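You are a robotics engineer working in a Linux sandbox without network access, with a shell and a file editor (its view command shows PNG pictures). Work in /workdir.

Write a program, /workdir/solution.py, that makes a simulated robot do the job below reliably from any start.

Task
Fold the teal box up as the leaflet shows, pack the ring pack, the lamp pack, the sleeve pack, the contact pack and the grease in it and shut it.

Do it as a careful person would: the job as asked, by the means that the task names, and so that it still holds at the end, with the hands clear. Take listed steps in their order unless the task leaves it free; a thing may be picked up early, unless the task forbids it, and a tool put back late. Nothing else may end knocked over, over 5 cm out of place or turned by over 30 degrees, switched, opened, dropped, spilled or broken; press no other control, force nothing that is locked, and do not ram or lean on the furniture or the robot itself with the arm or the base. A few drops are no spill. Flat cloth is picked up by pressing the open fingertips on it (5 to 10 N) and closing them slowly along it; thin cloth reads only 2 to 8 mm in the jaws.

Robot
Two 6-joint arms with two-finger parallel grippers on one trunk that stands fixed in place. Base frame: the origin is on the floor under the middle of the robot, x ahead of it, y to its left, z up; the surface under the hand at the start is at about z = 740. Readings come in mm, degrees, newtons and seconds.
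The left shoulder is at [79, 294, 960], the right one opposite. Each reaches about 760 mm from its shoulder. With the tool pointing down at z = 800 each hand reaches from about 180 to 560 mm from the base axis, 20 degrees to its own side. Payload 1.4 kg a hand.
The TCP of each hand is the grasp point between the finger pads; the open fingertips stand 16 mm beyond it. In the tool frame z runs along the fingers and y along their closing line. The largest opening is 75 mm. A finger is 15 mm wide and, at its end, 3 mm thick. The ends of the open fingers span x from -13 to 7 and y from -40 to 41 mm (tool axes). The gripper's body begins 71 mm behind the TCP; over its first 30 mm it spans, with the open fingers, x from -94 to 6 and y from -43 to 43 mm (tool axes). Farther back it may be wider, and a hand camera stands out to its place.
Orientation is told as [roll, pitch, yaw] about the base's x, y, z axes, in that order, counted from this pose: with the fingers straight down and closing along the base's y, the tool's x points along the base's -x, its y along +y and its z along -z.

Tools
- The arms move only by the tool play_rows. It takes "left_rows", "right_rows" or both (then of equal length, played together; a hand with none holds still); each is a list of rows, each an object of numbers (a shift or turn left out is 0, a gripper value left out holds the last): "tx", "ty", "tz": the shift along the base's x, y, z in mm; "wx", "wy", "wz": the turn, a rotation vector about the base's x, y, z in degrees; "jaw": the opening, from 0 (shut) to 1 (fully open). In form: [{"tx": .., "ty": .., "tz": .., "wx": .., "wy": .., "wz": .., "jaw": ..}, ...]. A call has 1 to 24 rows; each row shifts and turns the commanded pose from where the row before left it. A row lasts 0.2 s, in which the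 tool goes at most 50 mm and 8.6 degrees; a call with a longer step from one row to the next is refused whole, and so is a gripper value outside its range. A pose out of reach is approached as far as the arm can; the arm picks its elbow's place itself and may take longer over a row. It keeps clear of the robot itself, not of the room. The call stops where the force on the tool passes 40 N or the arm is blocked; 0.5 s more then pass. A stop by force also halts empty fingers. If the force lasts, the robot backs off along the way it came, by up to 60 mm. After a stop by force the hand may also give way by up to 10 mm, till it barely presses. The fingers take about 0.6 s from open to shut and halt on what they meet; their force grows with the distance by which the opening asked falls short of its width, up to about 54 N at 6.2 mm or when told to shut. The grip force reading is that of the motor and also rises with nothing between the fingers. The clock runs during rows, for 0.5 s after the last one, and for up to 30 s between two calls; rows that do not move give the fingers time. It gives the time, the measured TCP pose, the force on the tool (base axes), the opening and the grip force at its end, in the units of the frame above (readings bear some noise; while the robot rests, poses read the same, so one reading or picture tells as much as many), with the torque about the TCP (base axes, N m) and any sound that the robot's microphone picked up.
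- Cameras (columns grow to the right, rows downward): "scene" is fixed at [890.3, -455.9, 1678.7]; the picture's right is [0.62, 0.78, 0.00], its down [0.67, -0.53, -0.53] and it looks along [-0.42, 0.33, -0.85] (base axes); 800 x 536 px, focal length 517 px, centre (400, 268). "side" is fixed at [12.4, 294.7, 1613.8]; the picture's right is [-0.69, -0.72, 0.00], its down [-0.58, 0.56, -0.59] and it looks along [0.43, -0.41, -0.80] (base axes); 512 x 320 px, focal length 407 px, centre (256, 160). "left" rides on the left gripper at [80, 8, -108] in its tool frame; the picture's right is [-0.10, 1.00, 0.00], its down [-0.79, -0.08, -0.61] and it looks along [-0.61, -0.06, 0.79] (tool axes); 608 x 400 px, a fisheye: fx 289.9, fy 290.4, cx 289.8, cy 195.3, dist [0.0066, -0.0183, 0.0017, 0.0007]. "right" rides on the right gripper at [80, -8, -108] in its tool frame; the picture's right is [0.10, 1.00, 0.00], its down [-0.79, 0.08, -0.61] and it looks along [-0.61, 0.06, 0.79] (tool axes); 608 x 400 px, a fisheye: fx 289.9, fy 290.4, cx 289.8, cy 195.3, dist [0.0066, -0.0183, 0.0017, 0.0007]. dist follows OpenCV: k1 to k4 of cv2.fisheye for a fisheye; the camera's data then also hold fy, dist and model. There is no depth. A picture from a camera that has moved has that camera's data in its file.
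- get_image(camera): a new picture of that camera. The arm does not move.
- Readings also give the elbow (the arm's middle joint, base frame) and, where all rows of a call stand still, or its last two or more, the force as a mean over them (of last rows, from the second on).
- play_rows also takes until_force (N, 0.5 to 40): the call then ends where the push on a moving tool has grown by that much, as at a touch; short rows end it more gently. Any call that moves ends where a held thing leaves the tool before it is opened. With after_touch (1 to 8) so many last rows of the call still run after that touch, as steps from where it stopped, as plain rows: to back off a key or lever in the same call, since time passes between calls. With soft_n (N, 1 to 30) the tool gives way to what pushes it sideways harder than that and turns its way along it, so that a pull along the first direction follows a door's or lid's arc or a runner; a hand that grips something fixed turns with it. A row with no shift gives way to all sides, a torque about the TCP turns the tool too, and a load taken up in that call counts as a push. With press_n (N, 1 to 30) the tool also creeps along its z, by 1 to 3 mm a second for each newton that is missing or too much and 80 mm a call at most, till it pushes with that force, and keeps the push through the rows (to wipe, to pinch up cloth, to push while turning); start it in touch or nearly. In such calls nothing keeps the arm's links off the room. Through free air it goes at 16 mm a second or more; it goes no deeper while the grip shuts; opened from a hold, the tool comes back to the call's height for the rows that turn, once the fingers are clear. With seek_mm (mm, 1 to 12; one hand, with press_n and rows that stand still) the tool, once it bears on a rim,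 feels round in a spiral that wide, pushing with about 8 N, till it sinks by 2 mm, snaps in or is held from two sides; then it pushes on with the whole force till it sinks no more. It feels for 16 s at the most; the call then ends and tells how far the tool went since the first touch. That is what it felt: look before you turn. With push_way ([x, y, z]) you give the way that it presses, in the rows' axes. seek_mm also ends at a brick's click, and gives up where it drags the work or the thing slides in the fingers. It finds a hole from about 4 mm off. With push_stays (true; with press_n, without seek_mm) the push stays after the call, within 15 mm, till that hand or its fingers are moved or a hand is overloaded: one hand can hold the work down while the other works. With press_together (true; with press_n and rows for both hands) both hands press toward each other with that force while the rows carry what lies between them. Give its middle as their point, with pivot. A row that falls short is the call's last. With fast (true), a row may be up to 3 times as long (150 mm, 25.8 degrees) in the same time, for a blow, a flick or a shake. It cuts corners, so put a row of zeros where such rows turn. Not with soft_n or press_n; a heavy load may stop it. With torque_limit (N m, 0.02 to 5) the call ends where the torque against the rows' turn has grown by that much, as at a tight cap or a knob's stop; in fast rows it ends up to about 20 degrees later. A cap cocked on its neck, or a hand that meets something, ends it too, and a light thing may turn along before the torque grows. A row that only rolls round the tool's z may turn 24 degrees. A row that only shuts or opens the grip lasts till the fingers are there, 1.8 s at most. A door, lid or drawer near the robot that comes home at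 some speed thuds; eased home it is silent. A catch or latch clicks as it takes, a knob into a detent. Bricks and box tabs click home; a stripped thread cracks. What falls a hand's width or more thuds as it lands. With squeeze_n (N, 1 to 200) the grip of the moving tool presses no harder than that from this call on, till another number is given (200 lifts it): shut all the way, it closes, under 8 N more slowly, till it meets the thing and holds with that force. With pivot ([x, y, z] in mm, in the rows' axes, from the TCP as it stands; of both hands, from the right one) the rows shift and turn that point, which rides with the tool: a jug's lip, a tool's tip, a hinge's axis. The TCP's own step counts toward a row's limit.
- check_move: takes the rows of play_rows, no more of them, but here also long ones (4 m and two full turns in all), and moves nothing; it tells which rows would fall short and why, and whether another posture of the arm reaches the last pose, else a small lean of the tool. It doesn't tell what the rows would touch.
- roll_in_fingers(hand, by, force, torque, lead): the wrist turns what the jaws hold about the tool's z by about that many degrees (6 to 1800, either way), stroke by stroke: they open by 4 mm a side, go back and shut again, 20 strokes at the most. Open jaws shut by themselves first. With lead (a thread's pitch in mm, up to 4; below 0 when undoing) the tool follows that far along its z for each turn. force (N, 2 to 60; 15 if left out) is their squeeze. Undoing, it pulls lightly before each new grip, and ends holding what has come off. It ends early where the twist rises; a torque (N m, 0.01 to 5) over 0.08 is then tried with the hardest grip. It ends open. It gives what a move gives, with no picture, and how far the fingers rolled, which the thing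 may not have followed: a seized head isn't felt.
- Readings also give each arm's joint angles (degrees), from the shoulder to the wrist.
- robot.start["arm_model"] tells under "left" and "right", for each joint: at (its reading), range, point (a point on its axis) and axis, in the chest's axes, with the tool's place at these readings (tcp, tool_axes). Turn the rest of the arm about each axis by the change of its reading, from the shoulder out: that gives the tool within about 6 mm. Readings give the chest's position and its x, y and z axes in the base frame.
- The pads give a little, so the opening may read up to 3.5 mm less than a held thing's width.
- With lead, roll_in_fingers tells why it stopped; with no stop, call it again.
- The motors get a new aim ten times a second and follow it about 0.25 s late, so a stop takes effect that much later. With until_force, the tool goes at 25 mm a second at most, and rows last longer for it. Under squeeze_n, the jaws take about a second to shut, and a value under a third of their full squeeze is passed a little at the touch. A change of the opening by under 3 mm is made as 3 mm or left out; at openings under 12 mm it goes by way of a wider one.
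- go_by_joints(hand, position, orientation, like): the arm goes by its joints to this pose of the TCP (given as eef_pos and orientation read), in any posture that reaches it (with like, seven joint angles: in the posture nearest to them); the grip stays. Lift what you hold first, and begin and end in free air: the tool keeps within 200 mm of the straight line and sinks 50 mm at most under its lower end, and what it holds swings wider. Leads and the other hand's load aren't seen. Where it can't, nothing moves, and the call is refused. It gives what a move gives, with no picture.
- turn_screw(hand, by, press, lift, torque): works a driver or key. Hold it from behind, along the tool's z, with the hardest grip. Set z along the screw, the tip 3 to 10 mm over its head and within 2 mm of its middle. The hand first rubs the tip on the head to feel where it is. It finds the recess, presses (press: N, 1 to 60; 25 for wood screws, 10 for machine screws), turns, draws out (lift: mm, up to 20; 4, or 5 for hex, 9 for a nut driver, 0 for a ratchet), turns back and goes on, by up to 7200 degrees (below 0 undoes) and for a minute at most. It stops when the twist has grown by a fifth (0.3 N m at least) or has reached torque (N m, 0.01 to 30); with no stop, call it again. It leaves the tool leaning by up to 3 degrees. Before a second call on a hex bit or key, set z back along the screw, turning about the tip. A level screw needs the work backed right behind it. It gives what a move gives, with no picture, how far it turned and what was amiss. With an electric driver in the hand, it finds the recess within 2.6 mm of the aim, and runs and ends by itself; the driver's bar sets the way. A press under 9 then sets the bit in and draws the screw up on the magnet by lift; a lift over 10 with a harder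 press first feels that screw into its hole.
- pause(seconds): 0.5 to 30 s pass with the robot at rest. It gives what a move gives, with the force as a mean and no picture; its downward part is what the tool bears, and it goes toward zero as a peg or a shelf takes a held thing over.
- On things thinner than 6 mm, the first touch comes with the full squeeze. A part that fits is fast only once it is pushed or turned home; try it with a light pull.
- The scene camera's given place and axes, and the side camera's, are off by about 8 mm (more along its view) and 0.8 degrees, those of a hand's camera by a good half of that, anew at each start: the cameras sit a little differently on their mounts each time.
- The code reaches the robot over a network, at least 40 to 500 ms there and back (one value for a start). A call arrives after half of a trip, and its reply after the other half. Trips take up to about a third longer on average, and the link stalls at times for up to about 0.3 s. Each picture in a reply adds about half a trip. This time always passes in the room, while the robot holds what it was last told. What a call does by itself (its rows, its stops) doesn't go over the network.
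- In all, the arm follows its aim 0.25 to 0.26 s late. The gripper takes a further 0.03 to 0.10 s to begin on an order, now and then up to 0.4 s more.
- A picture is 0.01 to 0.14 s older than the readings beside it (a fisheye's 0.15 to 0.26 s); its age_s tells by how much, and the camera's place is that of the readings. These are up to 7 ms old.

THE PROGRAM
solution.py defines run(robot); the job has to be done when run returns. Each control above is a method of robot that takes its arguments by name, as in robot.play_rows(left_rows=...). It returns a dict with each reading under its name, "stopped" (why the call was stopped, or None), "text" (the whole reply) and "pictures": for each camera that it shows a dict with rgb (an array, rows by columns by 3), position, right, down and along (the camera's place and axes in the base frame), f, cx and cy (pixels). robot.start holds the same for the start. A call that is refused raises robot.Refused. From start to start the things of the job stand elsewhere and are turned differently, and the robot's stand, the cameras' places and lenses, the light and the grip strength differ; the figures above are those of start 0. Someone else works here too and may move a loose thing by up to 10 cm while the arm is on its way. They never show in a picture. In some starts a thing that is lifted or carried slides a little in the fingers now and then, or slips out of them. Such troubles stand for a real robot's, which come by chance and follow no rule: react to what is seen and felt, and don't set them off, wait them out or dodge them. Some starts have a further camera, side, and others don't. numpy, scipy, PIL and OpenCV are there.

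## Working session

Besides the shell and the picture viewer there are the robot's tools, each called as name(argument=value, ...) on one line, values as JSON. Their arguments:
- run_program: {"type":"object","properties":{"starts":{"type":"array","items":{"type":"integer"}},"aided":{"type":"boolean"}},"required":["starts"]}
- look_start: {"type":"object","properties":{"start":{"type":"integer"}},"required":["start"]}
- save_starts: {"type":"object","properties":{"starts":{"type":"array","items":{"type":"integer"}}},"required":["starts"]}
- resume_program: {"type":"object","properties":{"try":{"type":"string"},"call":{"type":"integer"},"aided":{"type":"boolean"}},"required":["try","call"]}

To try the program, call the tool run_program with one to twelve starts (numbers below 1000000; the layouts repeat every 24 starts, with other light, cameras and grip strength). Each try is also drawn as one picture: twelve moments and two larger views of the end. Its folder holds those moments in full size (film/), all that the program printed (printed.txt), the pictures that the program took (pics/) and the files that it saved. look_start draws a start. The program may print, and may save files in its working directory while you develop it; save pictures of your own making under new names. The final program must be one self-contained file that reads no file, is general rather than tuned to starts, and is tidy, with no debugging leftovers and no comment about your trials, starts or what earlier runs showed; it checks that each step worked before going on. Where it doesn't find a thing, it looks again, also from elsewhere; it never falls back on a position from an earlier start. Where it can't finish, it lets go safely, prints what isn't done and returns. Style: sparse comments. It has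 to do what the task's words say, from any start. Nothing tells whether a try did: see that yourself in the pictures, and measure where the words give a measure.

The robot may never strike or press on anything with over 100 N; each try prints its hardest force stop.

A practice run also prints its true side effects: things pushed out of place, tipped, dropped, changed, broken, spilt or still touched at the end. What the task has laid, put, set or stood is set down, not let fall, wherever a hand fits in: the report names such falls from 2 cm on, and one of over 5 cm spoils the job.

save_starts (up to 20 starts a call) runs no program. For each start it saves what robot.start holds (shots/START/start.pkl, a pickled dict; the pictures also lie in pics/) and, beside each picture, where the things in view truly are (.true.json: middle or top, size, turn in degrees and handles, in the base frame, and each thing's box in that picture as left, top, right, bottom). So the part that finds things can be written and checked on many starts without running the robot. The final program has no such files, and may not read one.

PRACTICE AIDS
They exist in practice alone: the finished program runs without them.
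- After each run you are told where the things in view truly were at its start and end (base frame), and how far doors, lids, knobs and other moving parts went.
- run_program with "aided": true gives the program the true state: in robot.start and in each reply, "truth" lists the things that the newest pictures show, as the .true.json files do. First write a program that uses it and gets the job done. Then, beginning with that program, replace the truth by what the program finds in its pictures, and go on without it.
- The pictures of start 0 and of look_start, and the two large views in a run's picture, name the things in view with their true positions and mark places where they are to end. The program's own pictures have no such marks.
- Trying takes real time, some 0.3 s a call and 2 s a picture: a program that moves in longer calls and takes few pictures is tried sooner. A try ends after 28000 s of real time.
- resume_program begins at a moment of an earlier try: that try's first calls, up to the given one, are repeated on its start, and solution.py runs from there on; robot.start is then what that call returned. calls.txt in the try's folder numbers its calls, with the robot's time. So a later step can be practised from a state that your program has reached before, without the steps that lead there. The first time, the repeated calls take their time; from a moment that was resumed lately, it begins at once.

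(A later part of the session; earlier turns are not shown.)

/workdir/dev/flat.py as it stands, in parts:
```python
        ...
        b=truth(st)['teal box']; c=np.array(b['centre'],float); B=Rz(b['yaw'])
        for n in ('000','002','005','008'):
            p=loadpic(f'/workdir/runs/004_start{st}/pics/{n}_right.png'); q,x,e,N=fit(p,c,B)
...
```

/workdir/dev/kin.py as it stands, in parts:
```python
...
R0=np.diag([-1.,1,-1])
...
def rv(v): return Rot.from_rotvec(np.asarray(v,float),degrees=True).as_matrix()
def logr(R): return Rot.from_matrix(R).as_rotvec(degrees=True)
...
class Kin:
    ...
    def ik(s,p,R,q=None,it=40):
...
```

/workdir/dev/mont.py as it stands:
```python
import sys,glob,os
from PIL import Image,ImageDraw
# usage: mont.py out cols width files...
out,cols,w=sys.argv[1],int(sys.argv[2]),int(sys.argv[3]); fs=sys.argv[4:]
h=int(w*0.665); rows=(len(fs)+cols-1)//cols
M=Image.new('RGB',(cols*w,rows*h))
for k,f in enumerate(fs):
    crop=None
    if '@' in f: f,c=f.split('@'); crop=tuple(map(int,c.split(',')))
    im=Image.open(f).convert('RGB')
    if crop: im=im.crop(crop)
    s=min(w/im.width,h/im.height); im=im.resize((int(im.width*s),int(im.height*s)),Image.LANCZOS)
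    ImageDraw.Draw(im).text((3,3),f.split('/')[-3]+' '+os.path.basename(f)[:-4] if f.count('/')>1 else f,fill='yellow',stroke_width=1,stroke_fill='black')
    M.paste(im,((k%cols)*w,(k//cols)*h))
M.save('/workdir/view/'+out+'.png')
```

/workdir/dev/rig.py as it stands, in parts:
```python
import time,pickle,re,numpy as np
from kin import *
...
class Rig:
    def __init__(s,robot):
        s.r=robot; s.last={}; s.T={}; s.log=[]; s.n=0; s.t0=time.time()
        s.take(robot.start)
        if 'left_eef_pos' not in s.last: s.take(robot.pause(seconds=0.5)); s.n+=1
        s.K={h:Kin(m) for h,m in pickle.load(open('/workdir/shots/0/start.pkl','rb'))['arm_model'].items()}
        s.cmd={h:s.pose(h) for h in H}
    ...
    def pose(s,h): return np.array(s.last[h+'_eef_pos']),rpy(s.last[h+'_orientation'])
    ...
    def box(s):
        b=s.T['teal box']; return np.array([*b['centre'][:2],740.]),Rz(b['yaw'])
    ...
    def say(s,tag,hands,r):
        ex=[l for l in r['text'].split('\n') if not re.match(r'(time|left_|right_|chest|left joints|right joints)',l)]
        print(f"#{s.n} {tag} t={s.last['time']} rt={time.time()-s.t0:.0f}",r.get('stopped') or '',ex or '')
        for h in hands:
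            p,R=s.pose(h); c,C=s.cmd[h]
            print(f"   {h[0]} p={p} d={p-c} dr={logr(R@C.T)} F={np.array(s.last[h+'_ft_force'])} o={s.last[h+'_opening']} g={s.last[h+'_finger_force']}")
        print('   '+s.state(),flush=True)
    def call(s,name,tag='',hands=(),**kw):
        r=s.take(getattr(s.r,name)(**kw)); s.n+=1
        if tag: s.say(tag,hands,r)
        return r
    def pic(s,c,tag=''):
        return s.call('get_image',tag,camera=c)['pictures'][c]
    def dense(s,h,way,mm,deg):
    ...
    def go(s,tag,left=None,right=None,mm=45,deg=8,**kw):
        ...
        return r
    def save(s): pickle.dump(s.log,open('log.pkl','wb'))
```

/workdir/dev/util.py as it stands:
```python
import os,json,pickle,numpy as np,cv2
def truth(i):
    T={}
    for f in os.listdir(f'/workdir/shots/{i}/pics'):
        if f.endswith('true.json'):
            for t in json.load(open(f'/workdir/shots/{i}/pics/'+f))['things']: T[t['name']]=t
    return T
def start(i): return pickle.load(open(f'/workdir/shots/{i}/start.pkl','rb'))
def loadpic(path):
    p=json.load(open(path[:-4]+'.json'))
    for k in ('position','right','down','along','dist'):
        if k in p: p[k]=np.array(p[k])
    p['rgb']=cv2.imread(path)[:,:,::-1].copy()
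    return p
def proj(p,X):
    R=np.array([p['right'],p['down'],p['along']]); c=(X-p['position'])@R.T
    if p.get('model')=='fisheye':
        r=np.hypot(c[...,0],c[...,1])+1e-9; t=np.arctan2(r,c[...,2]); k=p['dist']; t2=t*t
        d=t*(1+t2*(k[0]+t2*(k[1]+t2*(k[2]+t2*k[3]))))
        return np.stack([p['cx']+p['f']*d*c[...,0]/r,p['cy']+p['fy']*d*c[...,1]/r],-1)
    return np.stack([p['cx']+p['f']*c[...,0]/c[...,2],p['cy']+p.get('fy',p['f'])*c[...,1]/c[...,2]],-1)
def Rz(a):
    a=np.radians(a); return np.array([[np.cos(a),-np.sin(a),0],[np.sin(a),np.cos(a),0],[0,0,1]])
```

View /workdir/view/a.png

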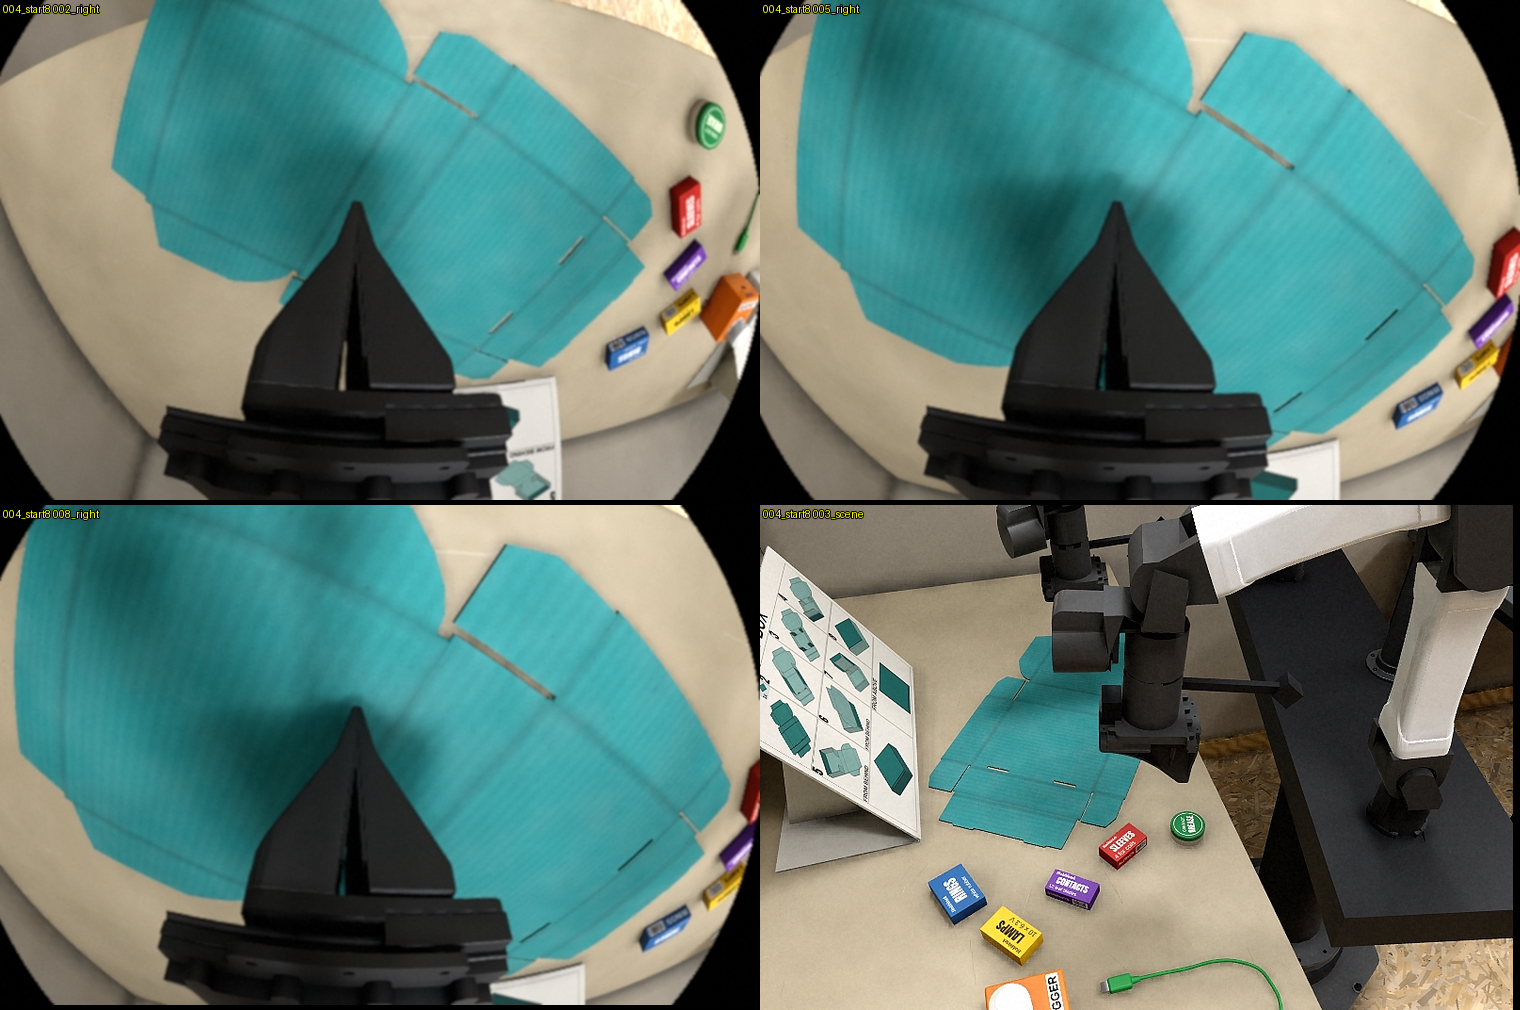

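```bash
cd /workdir/dev; sed -i "s/('000','002','005','008')/('000','002','005')/" flat.py; python3 flat.py | tail -24
```

```text
0 [-5.6  9.6  3.9 -1.1 -1.5 -1.5] 0.27 771 tip err [-2.3  5.2  6. ] | scene [ 0.4 -0.1  5.9  0.2 -0.1  0. ] 0.21 719
1 [-6.5 -0.1  2.4 -0.6 -2.4  2. ] 0.41 765 tip err [-1.6  1.5  5.8] | scene [-0.   0.4  0.6 -0.4  0.3 -1. ] 0.35 693
2 [-8.6  1.1 -0.2  2.1 -3.4 -2.1] 0.29 704 tip err [-1.2  2.5  5. ] | scene [-0.2 11.9  0.1 -0.   0.1  1. ] 0.37 520
3 [ 1.7  0.2  1.  -2.3  0.7 -3.4] 0.72 610 tip err [ 0.2 -9.5 -0.1] | scene [-0.8  0.1 -6.6 -0.4  0.3  1.4] 0.31 915
4 [ 0.1  0.   0.7  1.   2.2 -0.4] 0.51 623 tip err [-4.7  1.8 -2.1] | scene [ 0.2 -0.1 -0.3  0.2  0.5 -0.1] 0.17 315
5 [18.8 -6.4 11.2 -4.8  4.7  3.1] 0.27 616 tip err [  8.  -13.    4.6] | scene [ 0.5  0.2  0.   0.  -0.8  1.1] 0.92 741
6 [ 4.3  1.1  0.3  0.3  1.2 -1.3] 0.48 791 tip err [ 1.8  0.2 -1.3] | scene [-0.3 -9.4 -1.5 -0.4  0.5 -0.5] 0.26 898
7 [-6.7  1.7  0.7  0.5 -1.   0.1] 0.31 813 tip err [-4.5  2.9  2.2] | scene [-0.1 -3.3 -1.4  0.4  0.2 -0.6] 0.5 417
8 [ 15.6 -11.    0.1  -2.8   3.6   4.7] 0.28 600 tip err [  7.  -10.9  -5. ] | scene [-0.2 -1.8 -1.6  0.5  0.5 -0.1] 0.8 655
9 [ 0.4  0.   5.2 -2.6 -0.8 -1.4] 0.29 735 tip err [ 2.3 -7.6  6.2] | scene [-0.2 -1.  -0.8  0.2  0.4 -0.2] 0.47 852
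10 [ 0.2  0.4  0.9 -1.6 -0.1  1.5] 0.4 737 tip err [ 0.3 -0.9  0.9] | scene [  0.2 -11.2   0.1  -0.4  -0.3   0.4] 0.36 563
11 [-3.7 -0.2 12.2 -2.5  0.5  1.2] 0.25 760 tip err [-4.9 -3.8 11.2] | scene [-0.4 -2.6 -0.1  0.4 -0.2 -0.5] 0.29 697
12 [-1.6 -0.1  1.2 -1.4  0.2 -1. ] 0.36 807 tip err [-2.1 -4.5  0.7] | scene [-0.1 -0.2 -0.   0.2  1.4  0.8] 0.3 660
13 [-14.1   4.9   8.4   1.   -3.   -0.6] 0.29 805 tip err [-7.5  6.3 13. ] | scene [ 0.   1.2  0.5  0.4 -0.7 -0. ] 0.34 401
14 [-1.   4.7  3.9 -1.5  0.3 -0. ] 0.28 809 tip err [-1.7  1.3  3.3] | scene [ 0.9 -1.1 -0.9 -0.6 -0.1 -0. ] 0.45 525
15 [-2.  -4.8 -0.   0.6 -1.5  2.7] 0.32 974 tip err [0.7 0.2 2.2] | scene [ 0.7 -0.   0.5  0.8  0.  -0.2] 0.77 433
16 [-6.4 -0.   6.6 -1.7 -1.4  1. ] 0.29 935 tip err [-3.5 -2.2  8.4] | scene [-0.4 10.6  0.2 -0.4  0.6  0.2] 0.63 681
17 [ 0.8 -2.7  0.1 -3.2  1.4  2.8] 0.39 747 tip err [-2.5 -5.9 -2.1] | scene [ 0.   1.1  0.7  0.3 -0.2  0.4] 0.49 620
18 [-3.3 -1.9 -0.5  0.3  0.2  4.3] 0.3 760 tip err [-4.5  4.7 -0.7] | scene [ 0.5 -0.4  0.  -0.7 -0.2  0.2] 0.45 326
19 [ 0.3  4.2  5.2 -0.6  0.4 -3.7] 0.26 699 tip err [-0.3 -2.2  4.6] | scene [-0.3 -1.2  7.  -0.2  0.5  0.1] 0.2 670
20 [ 2.6 -2.  -2.2  0.  -2.2  2. ] 0.28 712 tip err [7.  0.9 1. ] | scene [ 0.   9.  -0.   0.2 -0.7  0.6] 0.32 633
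21 [ 0.5 -0.9 -2.5 -0.4 -3.3  4. ] 0.45 828 tip err [6.8 4.1 2.2] | scene [-0.1 12.8  1.  -0.1  0.1  0.2] 0.33 638
22 [ 2.9  0.5  0.5 -0.3  0.9 -1.8] 0.38 701 tip err [ 1.2 -2.6 -0.7] | scene [ 0.1  8.7  0.7 -0.3 -0.3 -0.1] 0.32 810
23 [ 1.   0.9 -0.5  0.6 -0.2 -3.4] 0.5 775 tip err [ 1.9 -2.6 -0.2] | scene [-1.4  8.7 -0.   0.3  0.3 -0.7] 0.34 515
```

View /workdir/view/a.png

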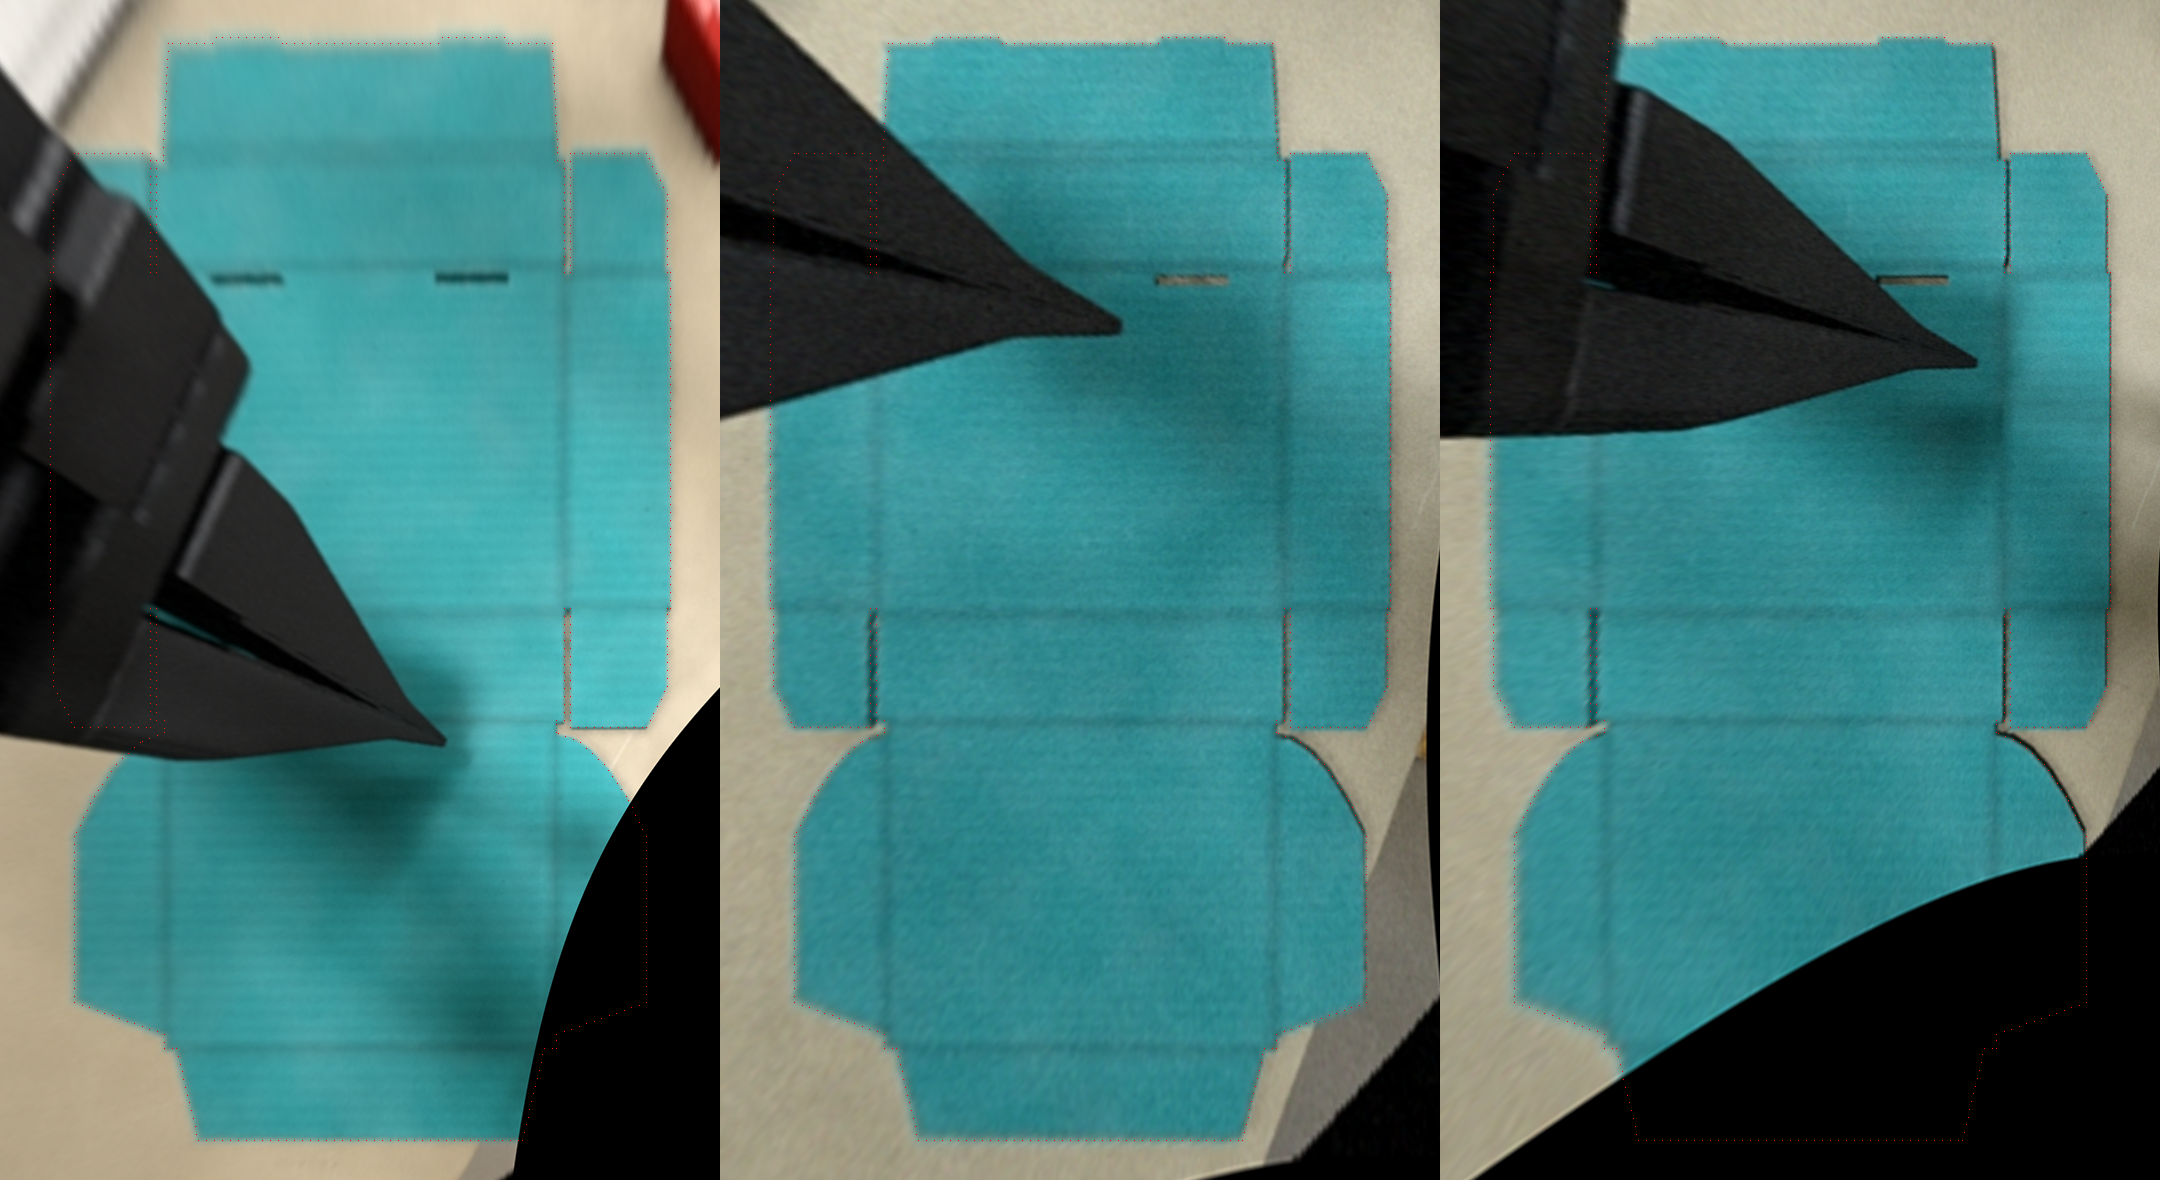

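```bash
cd /workdir/dev; python3 - <<'E'
s=open('rig.py').read()
s=s.replace("s.r=robot;","s.r=robot; sys.stdout=open('out.txt','w'); s.no=int(re.search(r'start(\\d+)',os.getcwd()).group(1)); s.pics=[];").replace("import time,","import os,sys,time,")
s=s.replace("        return s.call('get_image',tag,camera=c)['pictures'][c]","        p=s.call('get_image',tag,camera=c)['pictures'][c]; s.pics.append(dict(p,cam=c,n=s.n,q={h:s.q(h) for h in H},pose={h:s.pose(h) for h in H},T=dict(s.T),seen=list(s.seen),last={k:v for k,v in s.last.items() if k not in('pictures','truth','text','arm_model')})); return s.pics[-1]")
s=s.replace("pickle.dump(s.log,open('log.pkl','wb'))","pickle.dump((s.log,s.pics),open('log.pkl','wb')); sys.stdout.flush()")
s=s.replace("ex=[l for l in r['text'].split('\\n') if not re.match(r'(time|left_|right_|chest|left joints|right joints)',l)]","ex=[l for l in r['text'].split('\\n') if not re.match(r'(time|left_|right_|chest|left joints|right joints|stopped|taken)',l)]")
s+='''
SH={'left':np.array([60,300.]),'right':np.array([60,-300.])}
def lean(h,p,tilt=0,roll=0,side=0):
    az=np.degrees(np.arctan2(*(np.array(p[:2])-SH[h])[::-1]))
    return Rz(az)@rv([side,0,0])@rv([0,-tilt,0])@Rz(roll)@R0
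'''
open('rig.py','w').write(s)
E
cat > /workdir/solution.py <<'E'
import sys; sys.path.insert(0,'/workdir/dev')
from rig import *
def calib(g):
    c,B=g.box(); rng=np.random.default_rng(g.no)
    park={'left':[250,380,1000],'right':[250,-400,1000]}
    for h,o in (('right','left'),('left','right')):
        g.go('park',**{o:[(park[o],R0,0)]})
        n=0
        while n<14:
            p=c+[rng.uniform(-200,30),rng.uniform(-150,150) if h=='right' else rng.uniform(0,250),rng.uniform(70,170)]
            R=lean(h,p,rng.uniform(-15,35),rng.uniform(-85,85),rng.uniform(-25,25))
            q,e=g.K[h].ik(p,R,g.q(h))
            v=R.T@(c-(p+R@[80,0,-108])); v/=np.linalg.norm(v)
            if e>1 or v@[-.61,0,.79]<0.75 or v@[-.79,0,-.61]>0.2 or abs(q[5])>100 or q[2]<25: continue
            if np.linalg.norm(logr(R@g.cmd[h][1].T))>130: continue
            n+=1
            g.go('v',**{h:[(p,R,0),(None,),(None,)]}); g.pic(h)
def shape(g):
    c,B=g.box()
    g.go('a',left=[([400,120,860],Rz(-70)@rv([0,-25,0])@R0,0)],right=[([430,-150,900],R0,0)])
    for j in (0,75):
        for roll in (-90,-45,0,45,90):
            g.go('v',right=[([450,-60,830],Rz(20+roll)@R0,j),(None,),(None,),(None,)]); g.pic('left'); g.pic('right')
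    g.go('a',left=[([330,250,950],R0,0)],right=[([480,-150,950],rv([0,-45,0])@R0,0)])
    for z in (950,1030):
        g.go('a',right=[([560,-130,z],rv([0,-50,0])@R0,75),(None,)]); g.pic('right')
def run(robot):
    g=Rig(robot)
    try: (shape if g.no==32 else calib)(g)
    finally: g.save()
E
```

```text
(no output)
```

run_program(starts=[8,5,13,7,32], aided=true)

```text
start 8: the program ran to its end; ended at 88 s after 58 calls; force stops 0; side effects: none; picture: runs/005_start8/film.png
truly, at the start (base frame, mm): teal box middle [505.0, 21.0, 741.0], turned 161.0 degrees; ring pack middle [612.0, 309.0, 750.0], turned -54.0 degrees; teal box inside top [505.0, 19.0, 743.0], turned 161.0 degrees; lamp pack middle [536.0, 373.0, 751.0], turned -38.0 degrees; sleeve pack middle [393.0, 244.0, 750.0], turned -137.0 degrees; contact pack middle [462.0, 310.0, 749.0], turned 155.0 degrees; grease middle [301.0, 219.0, 750.0], turned -89.0 degrees; teal box right back ear middle [347.0, -43.0, 741.0], turned to 0.0 degrees (shut 90.0, open 0.0); teal box right side middle [384.0, 63.0, 741.0], turned to 0.0 degrees (shut 90.0, open 0.0); teal box right lid wing middle [320.0, -152.0, 741.0], turned to 0.0 degrees (shut 90.0, open 0.0); teal box right front ear middle [422.0, 169.0, 741.0], turned to -0.0 degrees (shut 90.0, open 0.0); teal box back wall middle [468.0, -86.0, 741.0], turned to -0.0 degrees (shut 90.0, open 0.0); green patch lead middle [287.0, 473.0, 743.0]; green patch plug middle [405.0, 439.0, 745.0], turned -78.0 degrees; teal box lid middle [432.0, -188.0, 741.0], turned to 0.0 degrees (shut 90.0, open 0.0); teal box front wall middle [543.0, 128.0, 741.0], turned to -0.0 degrees (shut 90.0, open 0.0)
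truly, at the end (base frame, mm): teal box middle [505.0, 21.0, 741.0], turned 161.0 degrees; ring pack middle [612.0, 309.0, 750.0], turned -54.0 degrees; teal box inside top [505.0, 19.0, 743.0], turned 161.0 degrees; lamp pack middle [536.0, 373.0, 751.0], turned -38.0 degrees; sleeve pack middle [393.0, 244.0, 750.0], turned -137.0 degrees; contact pack middle [462.0, 310.0, 749.0], turned 155.0 degrees; grease middle [301.0, 219.0, 750.0], turned -89.0 degrees; teal box right side middle [384.0, 63.0, 741.0], turned to 0.0 degrees (shut 90.0, open 0.0); teal box right front ear middle [422.0, 169.0, 741.0], turned to -0.0 degrees (shut 90.0, open 0.0); teal box right back ear middle [347.0, -43.0, 741.0], turned to 0.0 degrees (shut 90.0, open 0.0); teal box front wall middle [543.0, 128.0, 741.0], turned to -0.0 degrees (shut 90.0, open 0.0); teal box wall top middle [552.0, 156.0, 741.0], turned to -0.0 degrees (shut 90.0, open 0.0); teal box inner wall middle [562.0, 184.0, 741.0], turned to -0.0 degrees (shut 90.0, open 0.0); teal box lid flap middle [398.0, -286.0, 741.0], turned to 0.0 degrees (shut 90.0, open 0.0); teal box back wall middle [468.0, -86.0, 741.0], turned to -0.0 degrees (shut 90.0, open 0.0); teal box right lid wing middle [320.0, -152.0, 741.0], turned to 0.0 degrees (shut 90.0, open 0.0)
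truly, parts that move: teal box right back ear turns from 90 (shut) to 0 (open) degrees: 0 at the start, 0 to 0 on the way, 0 at the end; teal box right side turns from 90 (shut) to 0 (open) degrees: 0 at the start, 0 to 0 on the way, 0 at the end; teal box right lid wing turns from 90 (shut) to 0 (open) degrees: 0 at the start, 0 to 0 on the way, 0 at the end; teal box right front ear turns from 90 (shut) to 0 (open) degrees: -0 at the start, -0 to -0 on the way, -0 at the end; teal box back wall turns from 90 (shut) to 0 (open) degrees: -0 at the start, -0 to -0 on the way, -0 at the end; teal box lid turns from 90 (shut) to 0 (open) degrees: 0 at the start, 0 to 0 on the way, 0 at the end; teal box front wall turns from 90 (shut) to 0 (open) degrees: -0 at the start, -0 to -0 on the way, -0 at the end; teal box left back ear turns from 90 (shut) to 0 (open) degrees: 0 at the start, 0 to 0 on the way, 0 at the end

start 5: the program ran to its end; ended at 81 s after 58 calls; force stops 0; side effects: none; picture: runs/005_start5/film.png
truly, at the start (base frame, mm): teal box middle [546.0, -212.0, 741.0], turned 166.0 degrees; ring pack middle [459.0, 217.0, 750.0], turned -58.0 degrees; teal box inside top [545.0, -214.0, 743.0], turned 166.0 degrees; lamp pack middle [565.0, 241.0, 751.0], turned -107.0 degrees; sleeve pack middle [346.0, 141.0, 750.0], turned -54.0 degrees; contact pack middle [511.0, 88.0, 749.0], turned 32.0 degrees; grease middle [326.0, 63.0, 750.0], turned 128.0 degrees; green patch plug middle [405.0, 298.0, 745.0], turned -78.0 degrees; green patch lead middle [287.0, 332.0, 743.0]; teal box right side middle [421.0, -182.0, 741.0], turned to 0.0 degrees (shut 90.0, open 0.0); teal box right front ear middle [448.0, -72.0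, 741.0], turned to -0.0 degrees (shut 90.0, open 0.0); teal box right back ear middle [395.0, -291.0, 741.0], turned to 0.0 degrees (shut 90.0, open 0.0); green patch plug middle [382.0, 410.0, 745.0], turned -78.0 degrees; blue patch plug middle [374.0, 455.0, 746.0], turned -78.0 degrees; teal box right lid wing middle [378.0, -403.0, 741.0], turned to 0.0 degrees (shut 90.0, open 0.0); teal box front wall middle [572.0, -102.0, 741.0], turned to -0.0 degrees (shut 90.0, open 0.0)
truly, at the end (base frame, mm): teal box middle [546.0, -212.0, 741.0], turned 166.0 degrees; ring pack middle [459.0, 217.0, 750.0], turned -58.0 degrees; teal box inside top [545.0, -214.0, 743.0], turned 166.0 degrees; lamp pack middle [565.0, 241.0, 751.0], turned -107.0 degrees; sleeve pack middle [346.0, 141.0, 750.0], turned -54.0 degrees; contact pack middle [511.0, 88.0, 749.0], turned 32.0 degrees; grease middle [326.0, 63.0, 750.0], turned 128.0 degrees; teal box right front ear middle [448.0, -72.0, 741.0], turned to -0.0 degrees (shut 90.0, open 0.0); teal box right side middle [421.0, -182.0, 741.0], turned to 0.0 degrees (shut 90.0, open 0.0); teal box front wall middle [572.0, -102.0, 741.0], turned to -0.0 degrees (shut 90.0, open 0.0); teal box wall top middle [580.0, -73.0, 741.0], turned to -0.0 degrees (shut 90.0, open 0.0); teal box inner wall middle [587.0, -44.0, 741.0], turned to -0.0 degrees (shut 90.0, open 0.0); teal box right back ear middle [395.0, -291.0, 741.0], turned to 0.0 degrees (shut 90.0, open 0.0); teal box back wall middle [519.0, -322.0, 741.0], turned to -0.0 degrees (shut 90.0, open 0.0); teal box left front ear middle [697.0, -133.0, 741.0], turned to -0.0 degrees (shut 90.0, open 0.0); teal box right lid wing middle [378.0, -403.0, 741.0], turned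 to 0.0 degrees (shut 90.0, open 0.0)
truly, parts that move: teal box right side turns from 90 (shut) to 0 (open) degrees: 0 at the start, 0 to 0 on the way, 0 at the end; teal box right front ear turns from 90 (shut) to 0 (open) degrees: -0 at the start, -0 to -0 on the way, -0 at the end; teal box right back ear turns from 90 (shut) to 0 (open) degrees: 0 at the start, 0 to 0 on the way, 0 at the end; teal box right lid wing turns from 90 (shut) to 0 (open) degrees: 0 at the start, 0 to 0 on the way, 0 at the end; teal box front wall turns from 90 (shut) to 0 (open) degrees: -0 at the start, -0 to -0 on the way, -0 at the end; teal box back wall turns from 90 (shut) to 0 (open) degrees: -0 at the start, -0 to -0 on the way, -0 at the end; teal box lid turns from 90 (shut) to 0 (open) degrees: 0 at the start, 0 to 0 on the way, 0 at the end; teal box lid flap turns from 90 (shut) to 0 (open) degrees: 0 at the start, 0 to 0 on the way, 0 at the end

start 13: the program ran to its end; ended at 94 s after 58 calls; force stops 0; side effects: none; picture: runs/005_start13/film.png
truly, at the start (base frame, mm): teal box middle [486.0, -186.0, 741.0], turned 170.0 degrees; ring pack middle [543.0, 123.0, 750.0], turned -108.0 degrees; teal box inside top [486.0, -188.0, 743.0], turned 170.0 degrees; lamp pack middle [618.0, 331.0, 751.0], turned -155.0 degrees; sleeve pack middle [419.0, 131.0, 750.0], turned -66.0 degrees; contact pack middle [547.0, 244.0, 749.0], turned -49.0 degrees; grease middle [426.0, 280.0, 750.0], turned -129.0 degrees; blue patch lead middle [255.0, 559.0, 743.0]; teal box right front ear middle [379.0, -54.0, 741.0], turned to -0.0 degrees (shut 90.0, open 0.0); blue patch plug middle [351.0, 637.0, 746.0], turned -78.0 degrees; teal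 box right side middle [360.0, -165.0, 741.0], turned to 0.0 degrees (shut 90.0, open 0.0); blue patch plug middle [374.0, 526.0, 746.0], turned -78.0 degrees; purple patch plug middle [341.0, 682.0, 746.0], turned -78.0 degrees; green patch plug middle [382.0, 480.0, 745.0], turned -78.0 degrees; green patch lead middle [287.0, 403.0, 743.0]; teal box front wall middle [505.0, -75.0, 741.0], turned to -0.0 degrees (shut 90.0, open 0.0)
truly, at the end (base frame, mm): teal box middle [486.0, -186.0, 741.0], turned 170.0 degrees; ring pack middle [543.0, 123.0, 750.0], turned -108.0 degrees; teal box inside top [486.0, -188.0, 743.0], turned 170.0 degrees; lamp pack middle [618.0, 331.0, 751.0], turned -155.0 degrees; sleeve pack middle [419.0, 131.0, 750.0], turned -66.0 degrees; contact pack middle [547.0, 244.0, 749.0], turned -49.0 degrees; grease middle [426.0, 280.0, 750.0], turned -129.0 degrees; teal box right front ear middle [379.0, -54.0, 741.0], turned to -0.0 degrees (shut 90.0, open 0.0); teal box right side middle [360.0, -165.0, 741.0], turned to 0.0 degrees (shut 90.0, open 0.0); teal box front wall middle [505.0, -75.0, 741.0], turned to -0.0 degrees (shut 90.0, open 0.0); teal box wall top middle [510.0, -45.0, 741.0], turned to -0.0 degrees (shut 90.0, open 0.0); teal box inner wall middle [515.0, -16.0, 741.0], turned to -0.0 degrees (shut 90.0, open 0.0); teal box right back ear middle [341.0, -276.0, 741.0], turned to 0.0 degrees (shut 90.0, open 0.0); teal box back wall middle [467.0, -298.0, 741.0], turned to -0.0 degrees (shut 90.0, open 0.0); teal box left front ear middle [631.0, -97.0, 741.0], turned to -0.0 degrees (shut 90.0, open 0.0); teal box left side middle [612.0, -208.0, 741.0], turned to 0.0 degrees (shut 90.0, open 0.0)
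truly, parts that move: teal box right front ear turns from 90 (shut) to 0 (open) degrees: -0 at the start, -0 to -0 on the way, -0 at the end; teal box right side turns from 90 (shut) to 0 (open) degrees: 0 at the start, 0 to 0 on the way, 0 at the end; teal box front wall turns from 90 (shut) to 0 (open) degrees: -0 at the start, -0 to -0 on the way, -0 at the end; teal box wall top turns from 90 (shut) to 0 (open) degrees: -0 at the start, -0 to -0 on the way, -0 at the end; teal box inner wall turns from 90 (shut) to 0 (open) degrees: -0 at the start, -0 to -0 on the way, -0 at the end; teal box right back ear turns from 90 (shut) to 0 (open) degrees: 0 at the start, 0 to 0 on the way, 0 at the end; teal box back wall turns from 90 (shut) to 0 (open) degrees: -0 at the start, -0 to -0 on the way, -0 at the end; teal box right lid wing turns from 90 (shut) to 0 (open) degrees: 0 at the start, 0 to 0 on the way, 0 at the end

start 7: the program ran to its end; ended at 98 s after 58 calls; force stops 0; side effects: none; picture: runs/005_start7/film.png
truly, at the start (base frame, mm): teal box middle [504.0, -145.0, 741.0], turned 171.0 degrees; ring pack middle [630.0, 179.0, 750.0], turned 137.0 degrees; teal box inside top [504.0, -147.0, 743.0], turned 171.0 degrees; lamp pack middle [548.0, 314.0, 751.0], turned -74.0 degrees; sleeve pack middle [408.0, 271.0, 750.0], turned -46.0 degrees; contact pack middle [353.0, 197.0, 749.0], turned -17.0 degrees; grease middle [313.0, 89.0, 750.0], turned -116.0 degrees; teal box right side middle [377.0, -125.0, 741.0], turned to 0.0 degrees (shut 90.0, open 0.0); teal box right front ear middle [395.0, -14.0, 741.0], turned to -0.0 degrees (shut 90.0, open 0.0); green patch plug middle [405.0, 369.0, 745.0], turned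 -78.0 degrees; teal box right back ear middle [360.0, -237.0, 741.0], turned to 0.0 degrees (shut 90.0, open 0.0); green patch lead middle [287.0, 403.0, 743.0]; teal box front wall middle [521.0, -33.0, 741.0], turned to -0.0 degrees (shut 90.0, open 0.0); teal box wall top middle [526.0, -3.0, 741.0], turned to -0.0 degrees (shut 90.0, open 0.0); teal box inner wall middle [531.0, 26.0, 741.0], turned to -0.0 degrees (shut 90.0, open 0.0); teal box back wall middle [487.0, -257.0, 741.0], turned to -0.0 degrees (shut 90.0, open 0.0)
truly, at the end (base frame, mm): teal box middle [504.0, -145.0, 741.0], turned 171.0 degrees; ring pack middle [630.0, 179.0, 750.0], turned 137.0 degrees; teal box inside top [504.0, -147.0, 743.0], turned 171.0 degrees; lamp pack middle [548.0, 314.0, 751.0], turned -74.0 degrees; sleeve pack middle [408.0, 271.0, 750.0], turned -46.0 degrees; contact pack middle [353.0, 197.0, 749.0], turned -17.0 degrees; grease middle [313.0, 89.0, 750.0], turned -116.0 degrees; teal box right side middle [377.0, -125.0, 741.0], turned to 0.0 degrees (shut 90.0, open 0.0); teal box front wall middle [521.0, -33.0, 741.0], turned to -0.0 degrees (shut 90.0, open 0.0); teal box right front ear middle [395.0, -14.0, 741.0], turned to -0.0 degrees (shut 90.0, open 0.0); teal box wall top middle [526.0, -3.0, 741.0], turned to -0.0 degrees (shut 90.0, open 0.0); teal box inner wall middle [531.0, 26.0, 741.0], turned to -0.0 degrees (shut 90.0, open 0.0); teal box back wall middle [487.0, -257.0, 741.0], turned to -0.0 degrees (shut 90.0, open 0.0); teal box right back ear middle [360.0, -237.0, 741.0], turned to 0.0 degrees (shut 90.0, open 0.0); teal box left side middle [631.0, -165.0, 741.0], turned to 0.0 degrees (shut 90.0, open 0.0); teal box left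 front ear middle [648.0, -53.0, 741.0], turned to -0.0 degrees (shut 90.0, open 0.0)
truly, parts that move: teal box right side turns from 90 (shut) to 0 (open) degrees: 0 at the start, 0 to 0 on the way, 0 at the end; teal box right front ear turns from 90 (shut) to 0 (open) degrees: -0 at the start, -0 to -0 on the way, -0 at the end; teal box right back ear turns from 90 (shut) to 0 (open) degrees: 0 at the start, 0 to 0 on the way, 0 at the end; teal box front wall turns from 90 (shut) to 0 (open) degrees: -0 at the start, -0 to -0 on the way, -0 at the end; teal box wall top turns from 90 (shut) to 0 (open) degrees: -0 at the start, -0 to -0 on the way, -0 at the end; teal box inner wall turns from 90 (shut) to 0 (open) degrees: -0 at the start, -0 to -0 on the way, -0 at the end; teal box back wall turns from 90 (shut) to 0 (open) degrees: -0 at the start, -0 to -0 on the way, -0 at the end; teal box right lid wing turns from 90 (shut) to 0 (open) degrees: 0 at the start, 0 to 0 on the way, 0 at the end

start 32: the program ran to its end; ended at 42 s after 37 calls; force stops 0; side effects: none; picture: runs/005_start32/film.png
truly, at the start (base frame, mm): teal box middle [505.0, 21.0, 741.0], turned 161.0 degrees; ring pack middle [612.0, 309.0, 750.0], turned -54.0 degrees; teal box inside top [505.0, 19.0, 743.0], turned 161.0 degrees; lamp pack middle [536.0, 373.0, 751.0], turned -38.0 degrees; sleeve pack middle [393.0, 244.0, 750.0], turned -137.0 degrees; contact pack middle [462.0, 310.0, 749.0], turned 155.0 degrees; grease middle [301.0, 219.0, 750.0], turned -89.0 degrees; teal box right back ear middle [347.0, -43.0, 741.0], turned to 0.0 degrees (shut 90.0, open 0.0); teal box right side middle [384.0, 63.0, 741.0], turned to 0.0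 degrees (shut 90.0, open 0.0); teal box right lid wing middle [320.0, -152.0, 741.0], turned to 0.0 degrees (shut 90.0, open 0.0); teal box back wall middle [468.0, -86.0, 741.0], turned to -0.0 degrees (shut 90.0, open 0.0); teal box right front ear middle [422.0, 169.0, 741.0], turned to -0.0 degrees (shut 90.0, open 0.0); teal box lid middle [432.0, -188.0, 741.0], turned to 0.0 degrees (shut 90.0, open 0.0); green patch lead middle [287.0, 473.0, 743.0]; green patch plug middle [405.0, 439.0, 745.0], turned -78.0 degrees; teal box front wall middle [543.0, 128.0, 741.0], turned to -0.0 degrees (shut 90.0, open 0.0)
truly, at the end (base frame, mm): teal box middle [505.0, 21.0, 741.0], turned 161.0 degrees; ring pack middle [612.0, 309.0, 750.0], turned -54.0 degrees; teal box inside top [505.0, 19.0, 743.0], turned 161.0 degrees; lamp pack middle [536.0, 373.0, 751.0], turned -38.0 degrees; sleeve pack middle [393.0, 244.0, 750.0], turned -137.0 degrees; contact pack middle [462.0, 310.0, 749.0], turned 155.0 degrees; grease middle [301.0, 219.0, 750.0], turned -89.0 degrees; teal box right front ear middle [422.0, 169.0, 741.0], turned to -0.0 degrees (shut 90.0, open 0.0); teal box left back ear middle [589.0, -128.0, 741.0], turned to 0.0 degrees (shut 90.0, open 0.0); teal box right side middle [384.0, 63.0, 741.0], turned to 0.0 degrees (shut 90.0, open 0.0); teal box left lid wing middle [542.0, -230.0, 741.0], turned to 0.0 degrees (shut 90.0, open 0.0); teal box back wall middle [468.0, -86.0, 741.0], turned to -0.0 degrees (shut 90.0, open 0.0); green patch plug middle [405.0, 439.0, 745.0], turned -78.0 degrees; teal box left side middle [626.0, -21.0, 741.0], turned to 0.0 degrees (shut 90.0, open 0.0); teal box lid middle [432.0, -188.0, 741.0], turned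 to 0.0 degrees (shut 90.0, open 0.0); green patch lead middle [287.0, 473.0, 743.0]
truly, parts that move: teal box right back ear turns from 90 (shut) to 0 (open) degrees: 0 at the start, 0 to 0 on the way, 0 at the end; teal box right side turns from 90 (shut) to 0 (open) degrees: 0 at the start, 0 to 0 on the way, 0 at the end; teal box right lid wing turns from 90 (shut) to 0 (open) degrees: 0 at the start, 0 to 0 on the way, 0 at the end; teal box back wall turns from 90 (shut) to 0 (open) degrees: -0 at the start, -0 to -0 on the way, -0 at the end; teal box right front ear turns from 90 (shut) to 0 (open) degrees: -0 at the start, -0 to -0 on the way, -0 at the end; teal box lid turns from 90 (shut) to 0 (open) degrees: 0 at the start, 0 to 0 on the way, 0 at the end; teal box front wall turns from 90 (shut) to 0 (open) degrees: -0 at the start, -0 to -0 on the way, -0 at the end; teal box wall top turns from 90 (shut) to 0 (open) degrees: -0 at the start, -0 to -0 on the way, -0 at the end
```

```bash
cd /workdir; ls runs/005_start32/pics | grep png | tr '\n' ' '; python3 dev/mont.py a 4 500 $(ls runs/005_start32/pics/0*_left.png | tail -10) $(ls runs/005_start32/pics/0*_right.png | tail -2)
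```

```text
000_left.png 000_right.png 000_scene.png 000_side.png 004_left.png 005_right.png 007_left.png 008_right.png 011_left.png 012_right.png 014_left.png 015_right.png 018_left.png 019_right.png 023_left.png 024_right.png 026_left.png 027_right.png 030_left.png 031_right.png 033_left.png 034_right.png 037_left.png 038_right.png 042_right.png 044_right.png 
```

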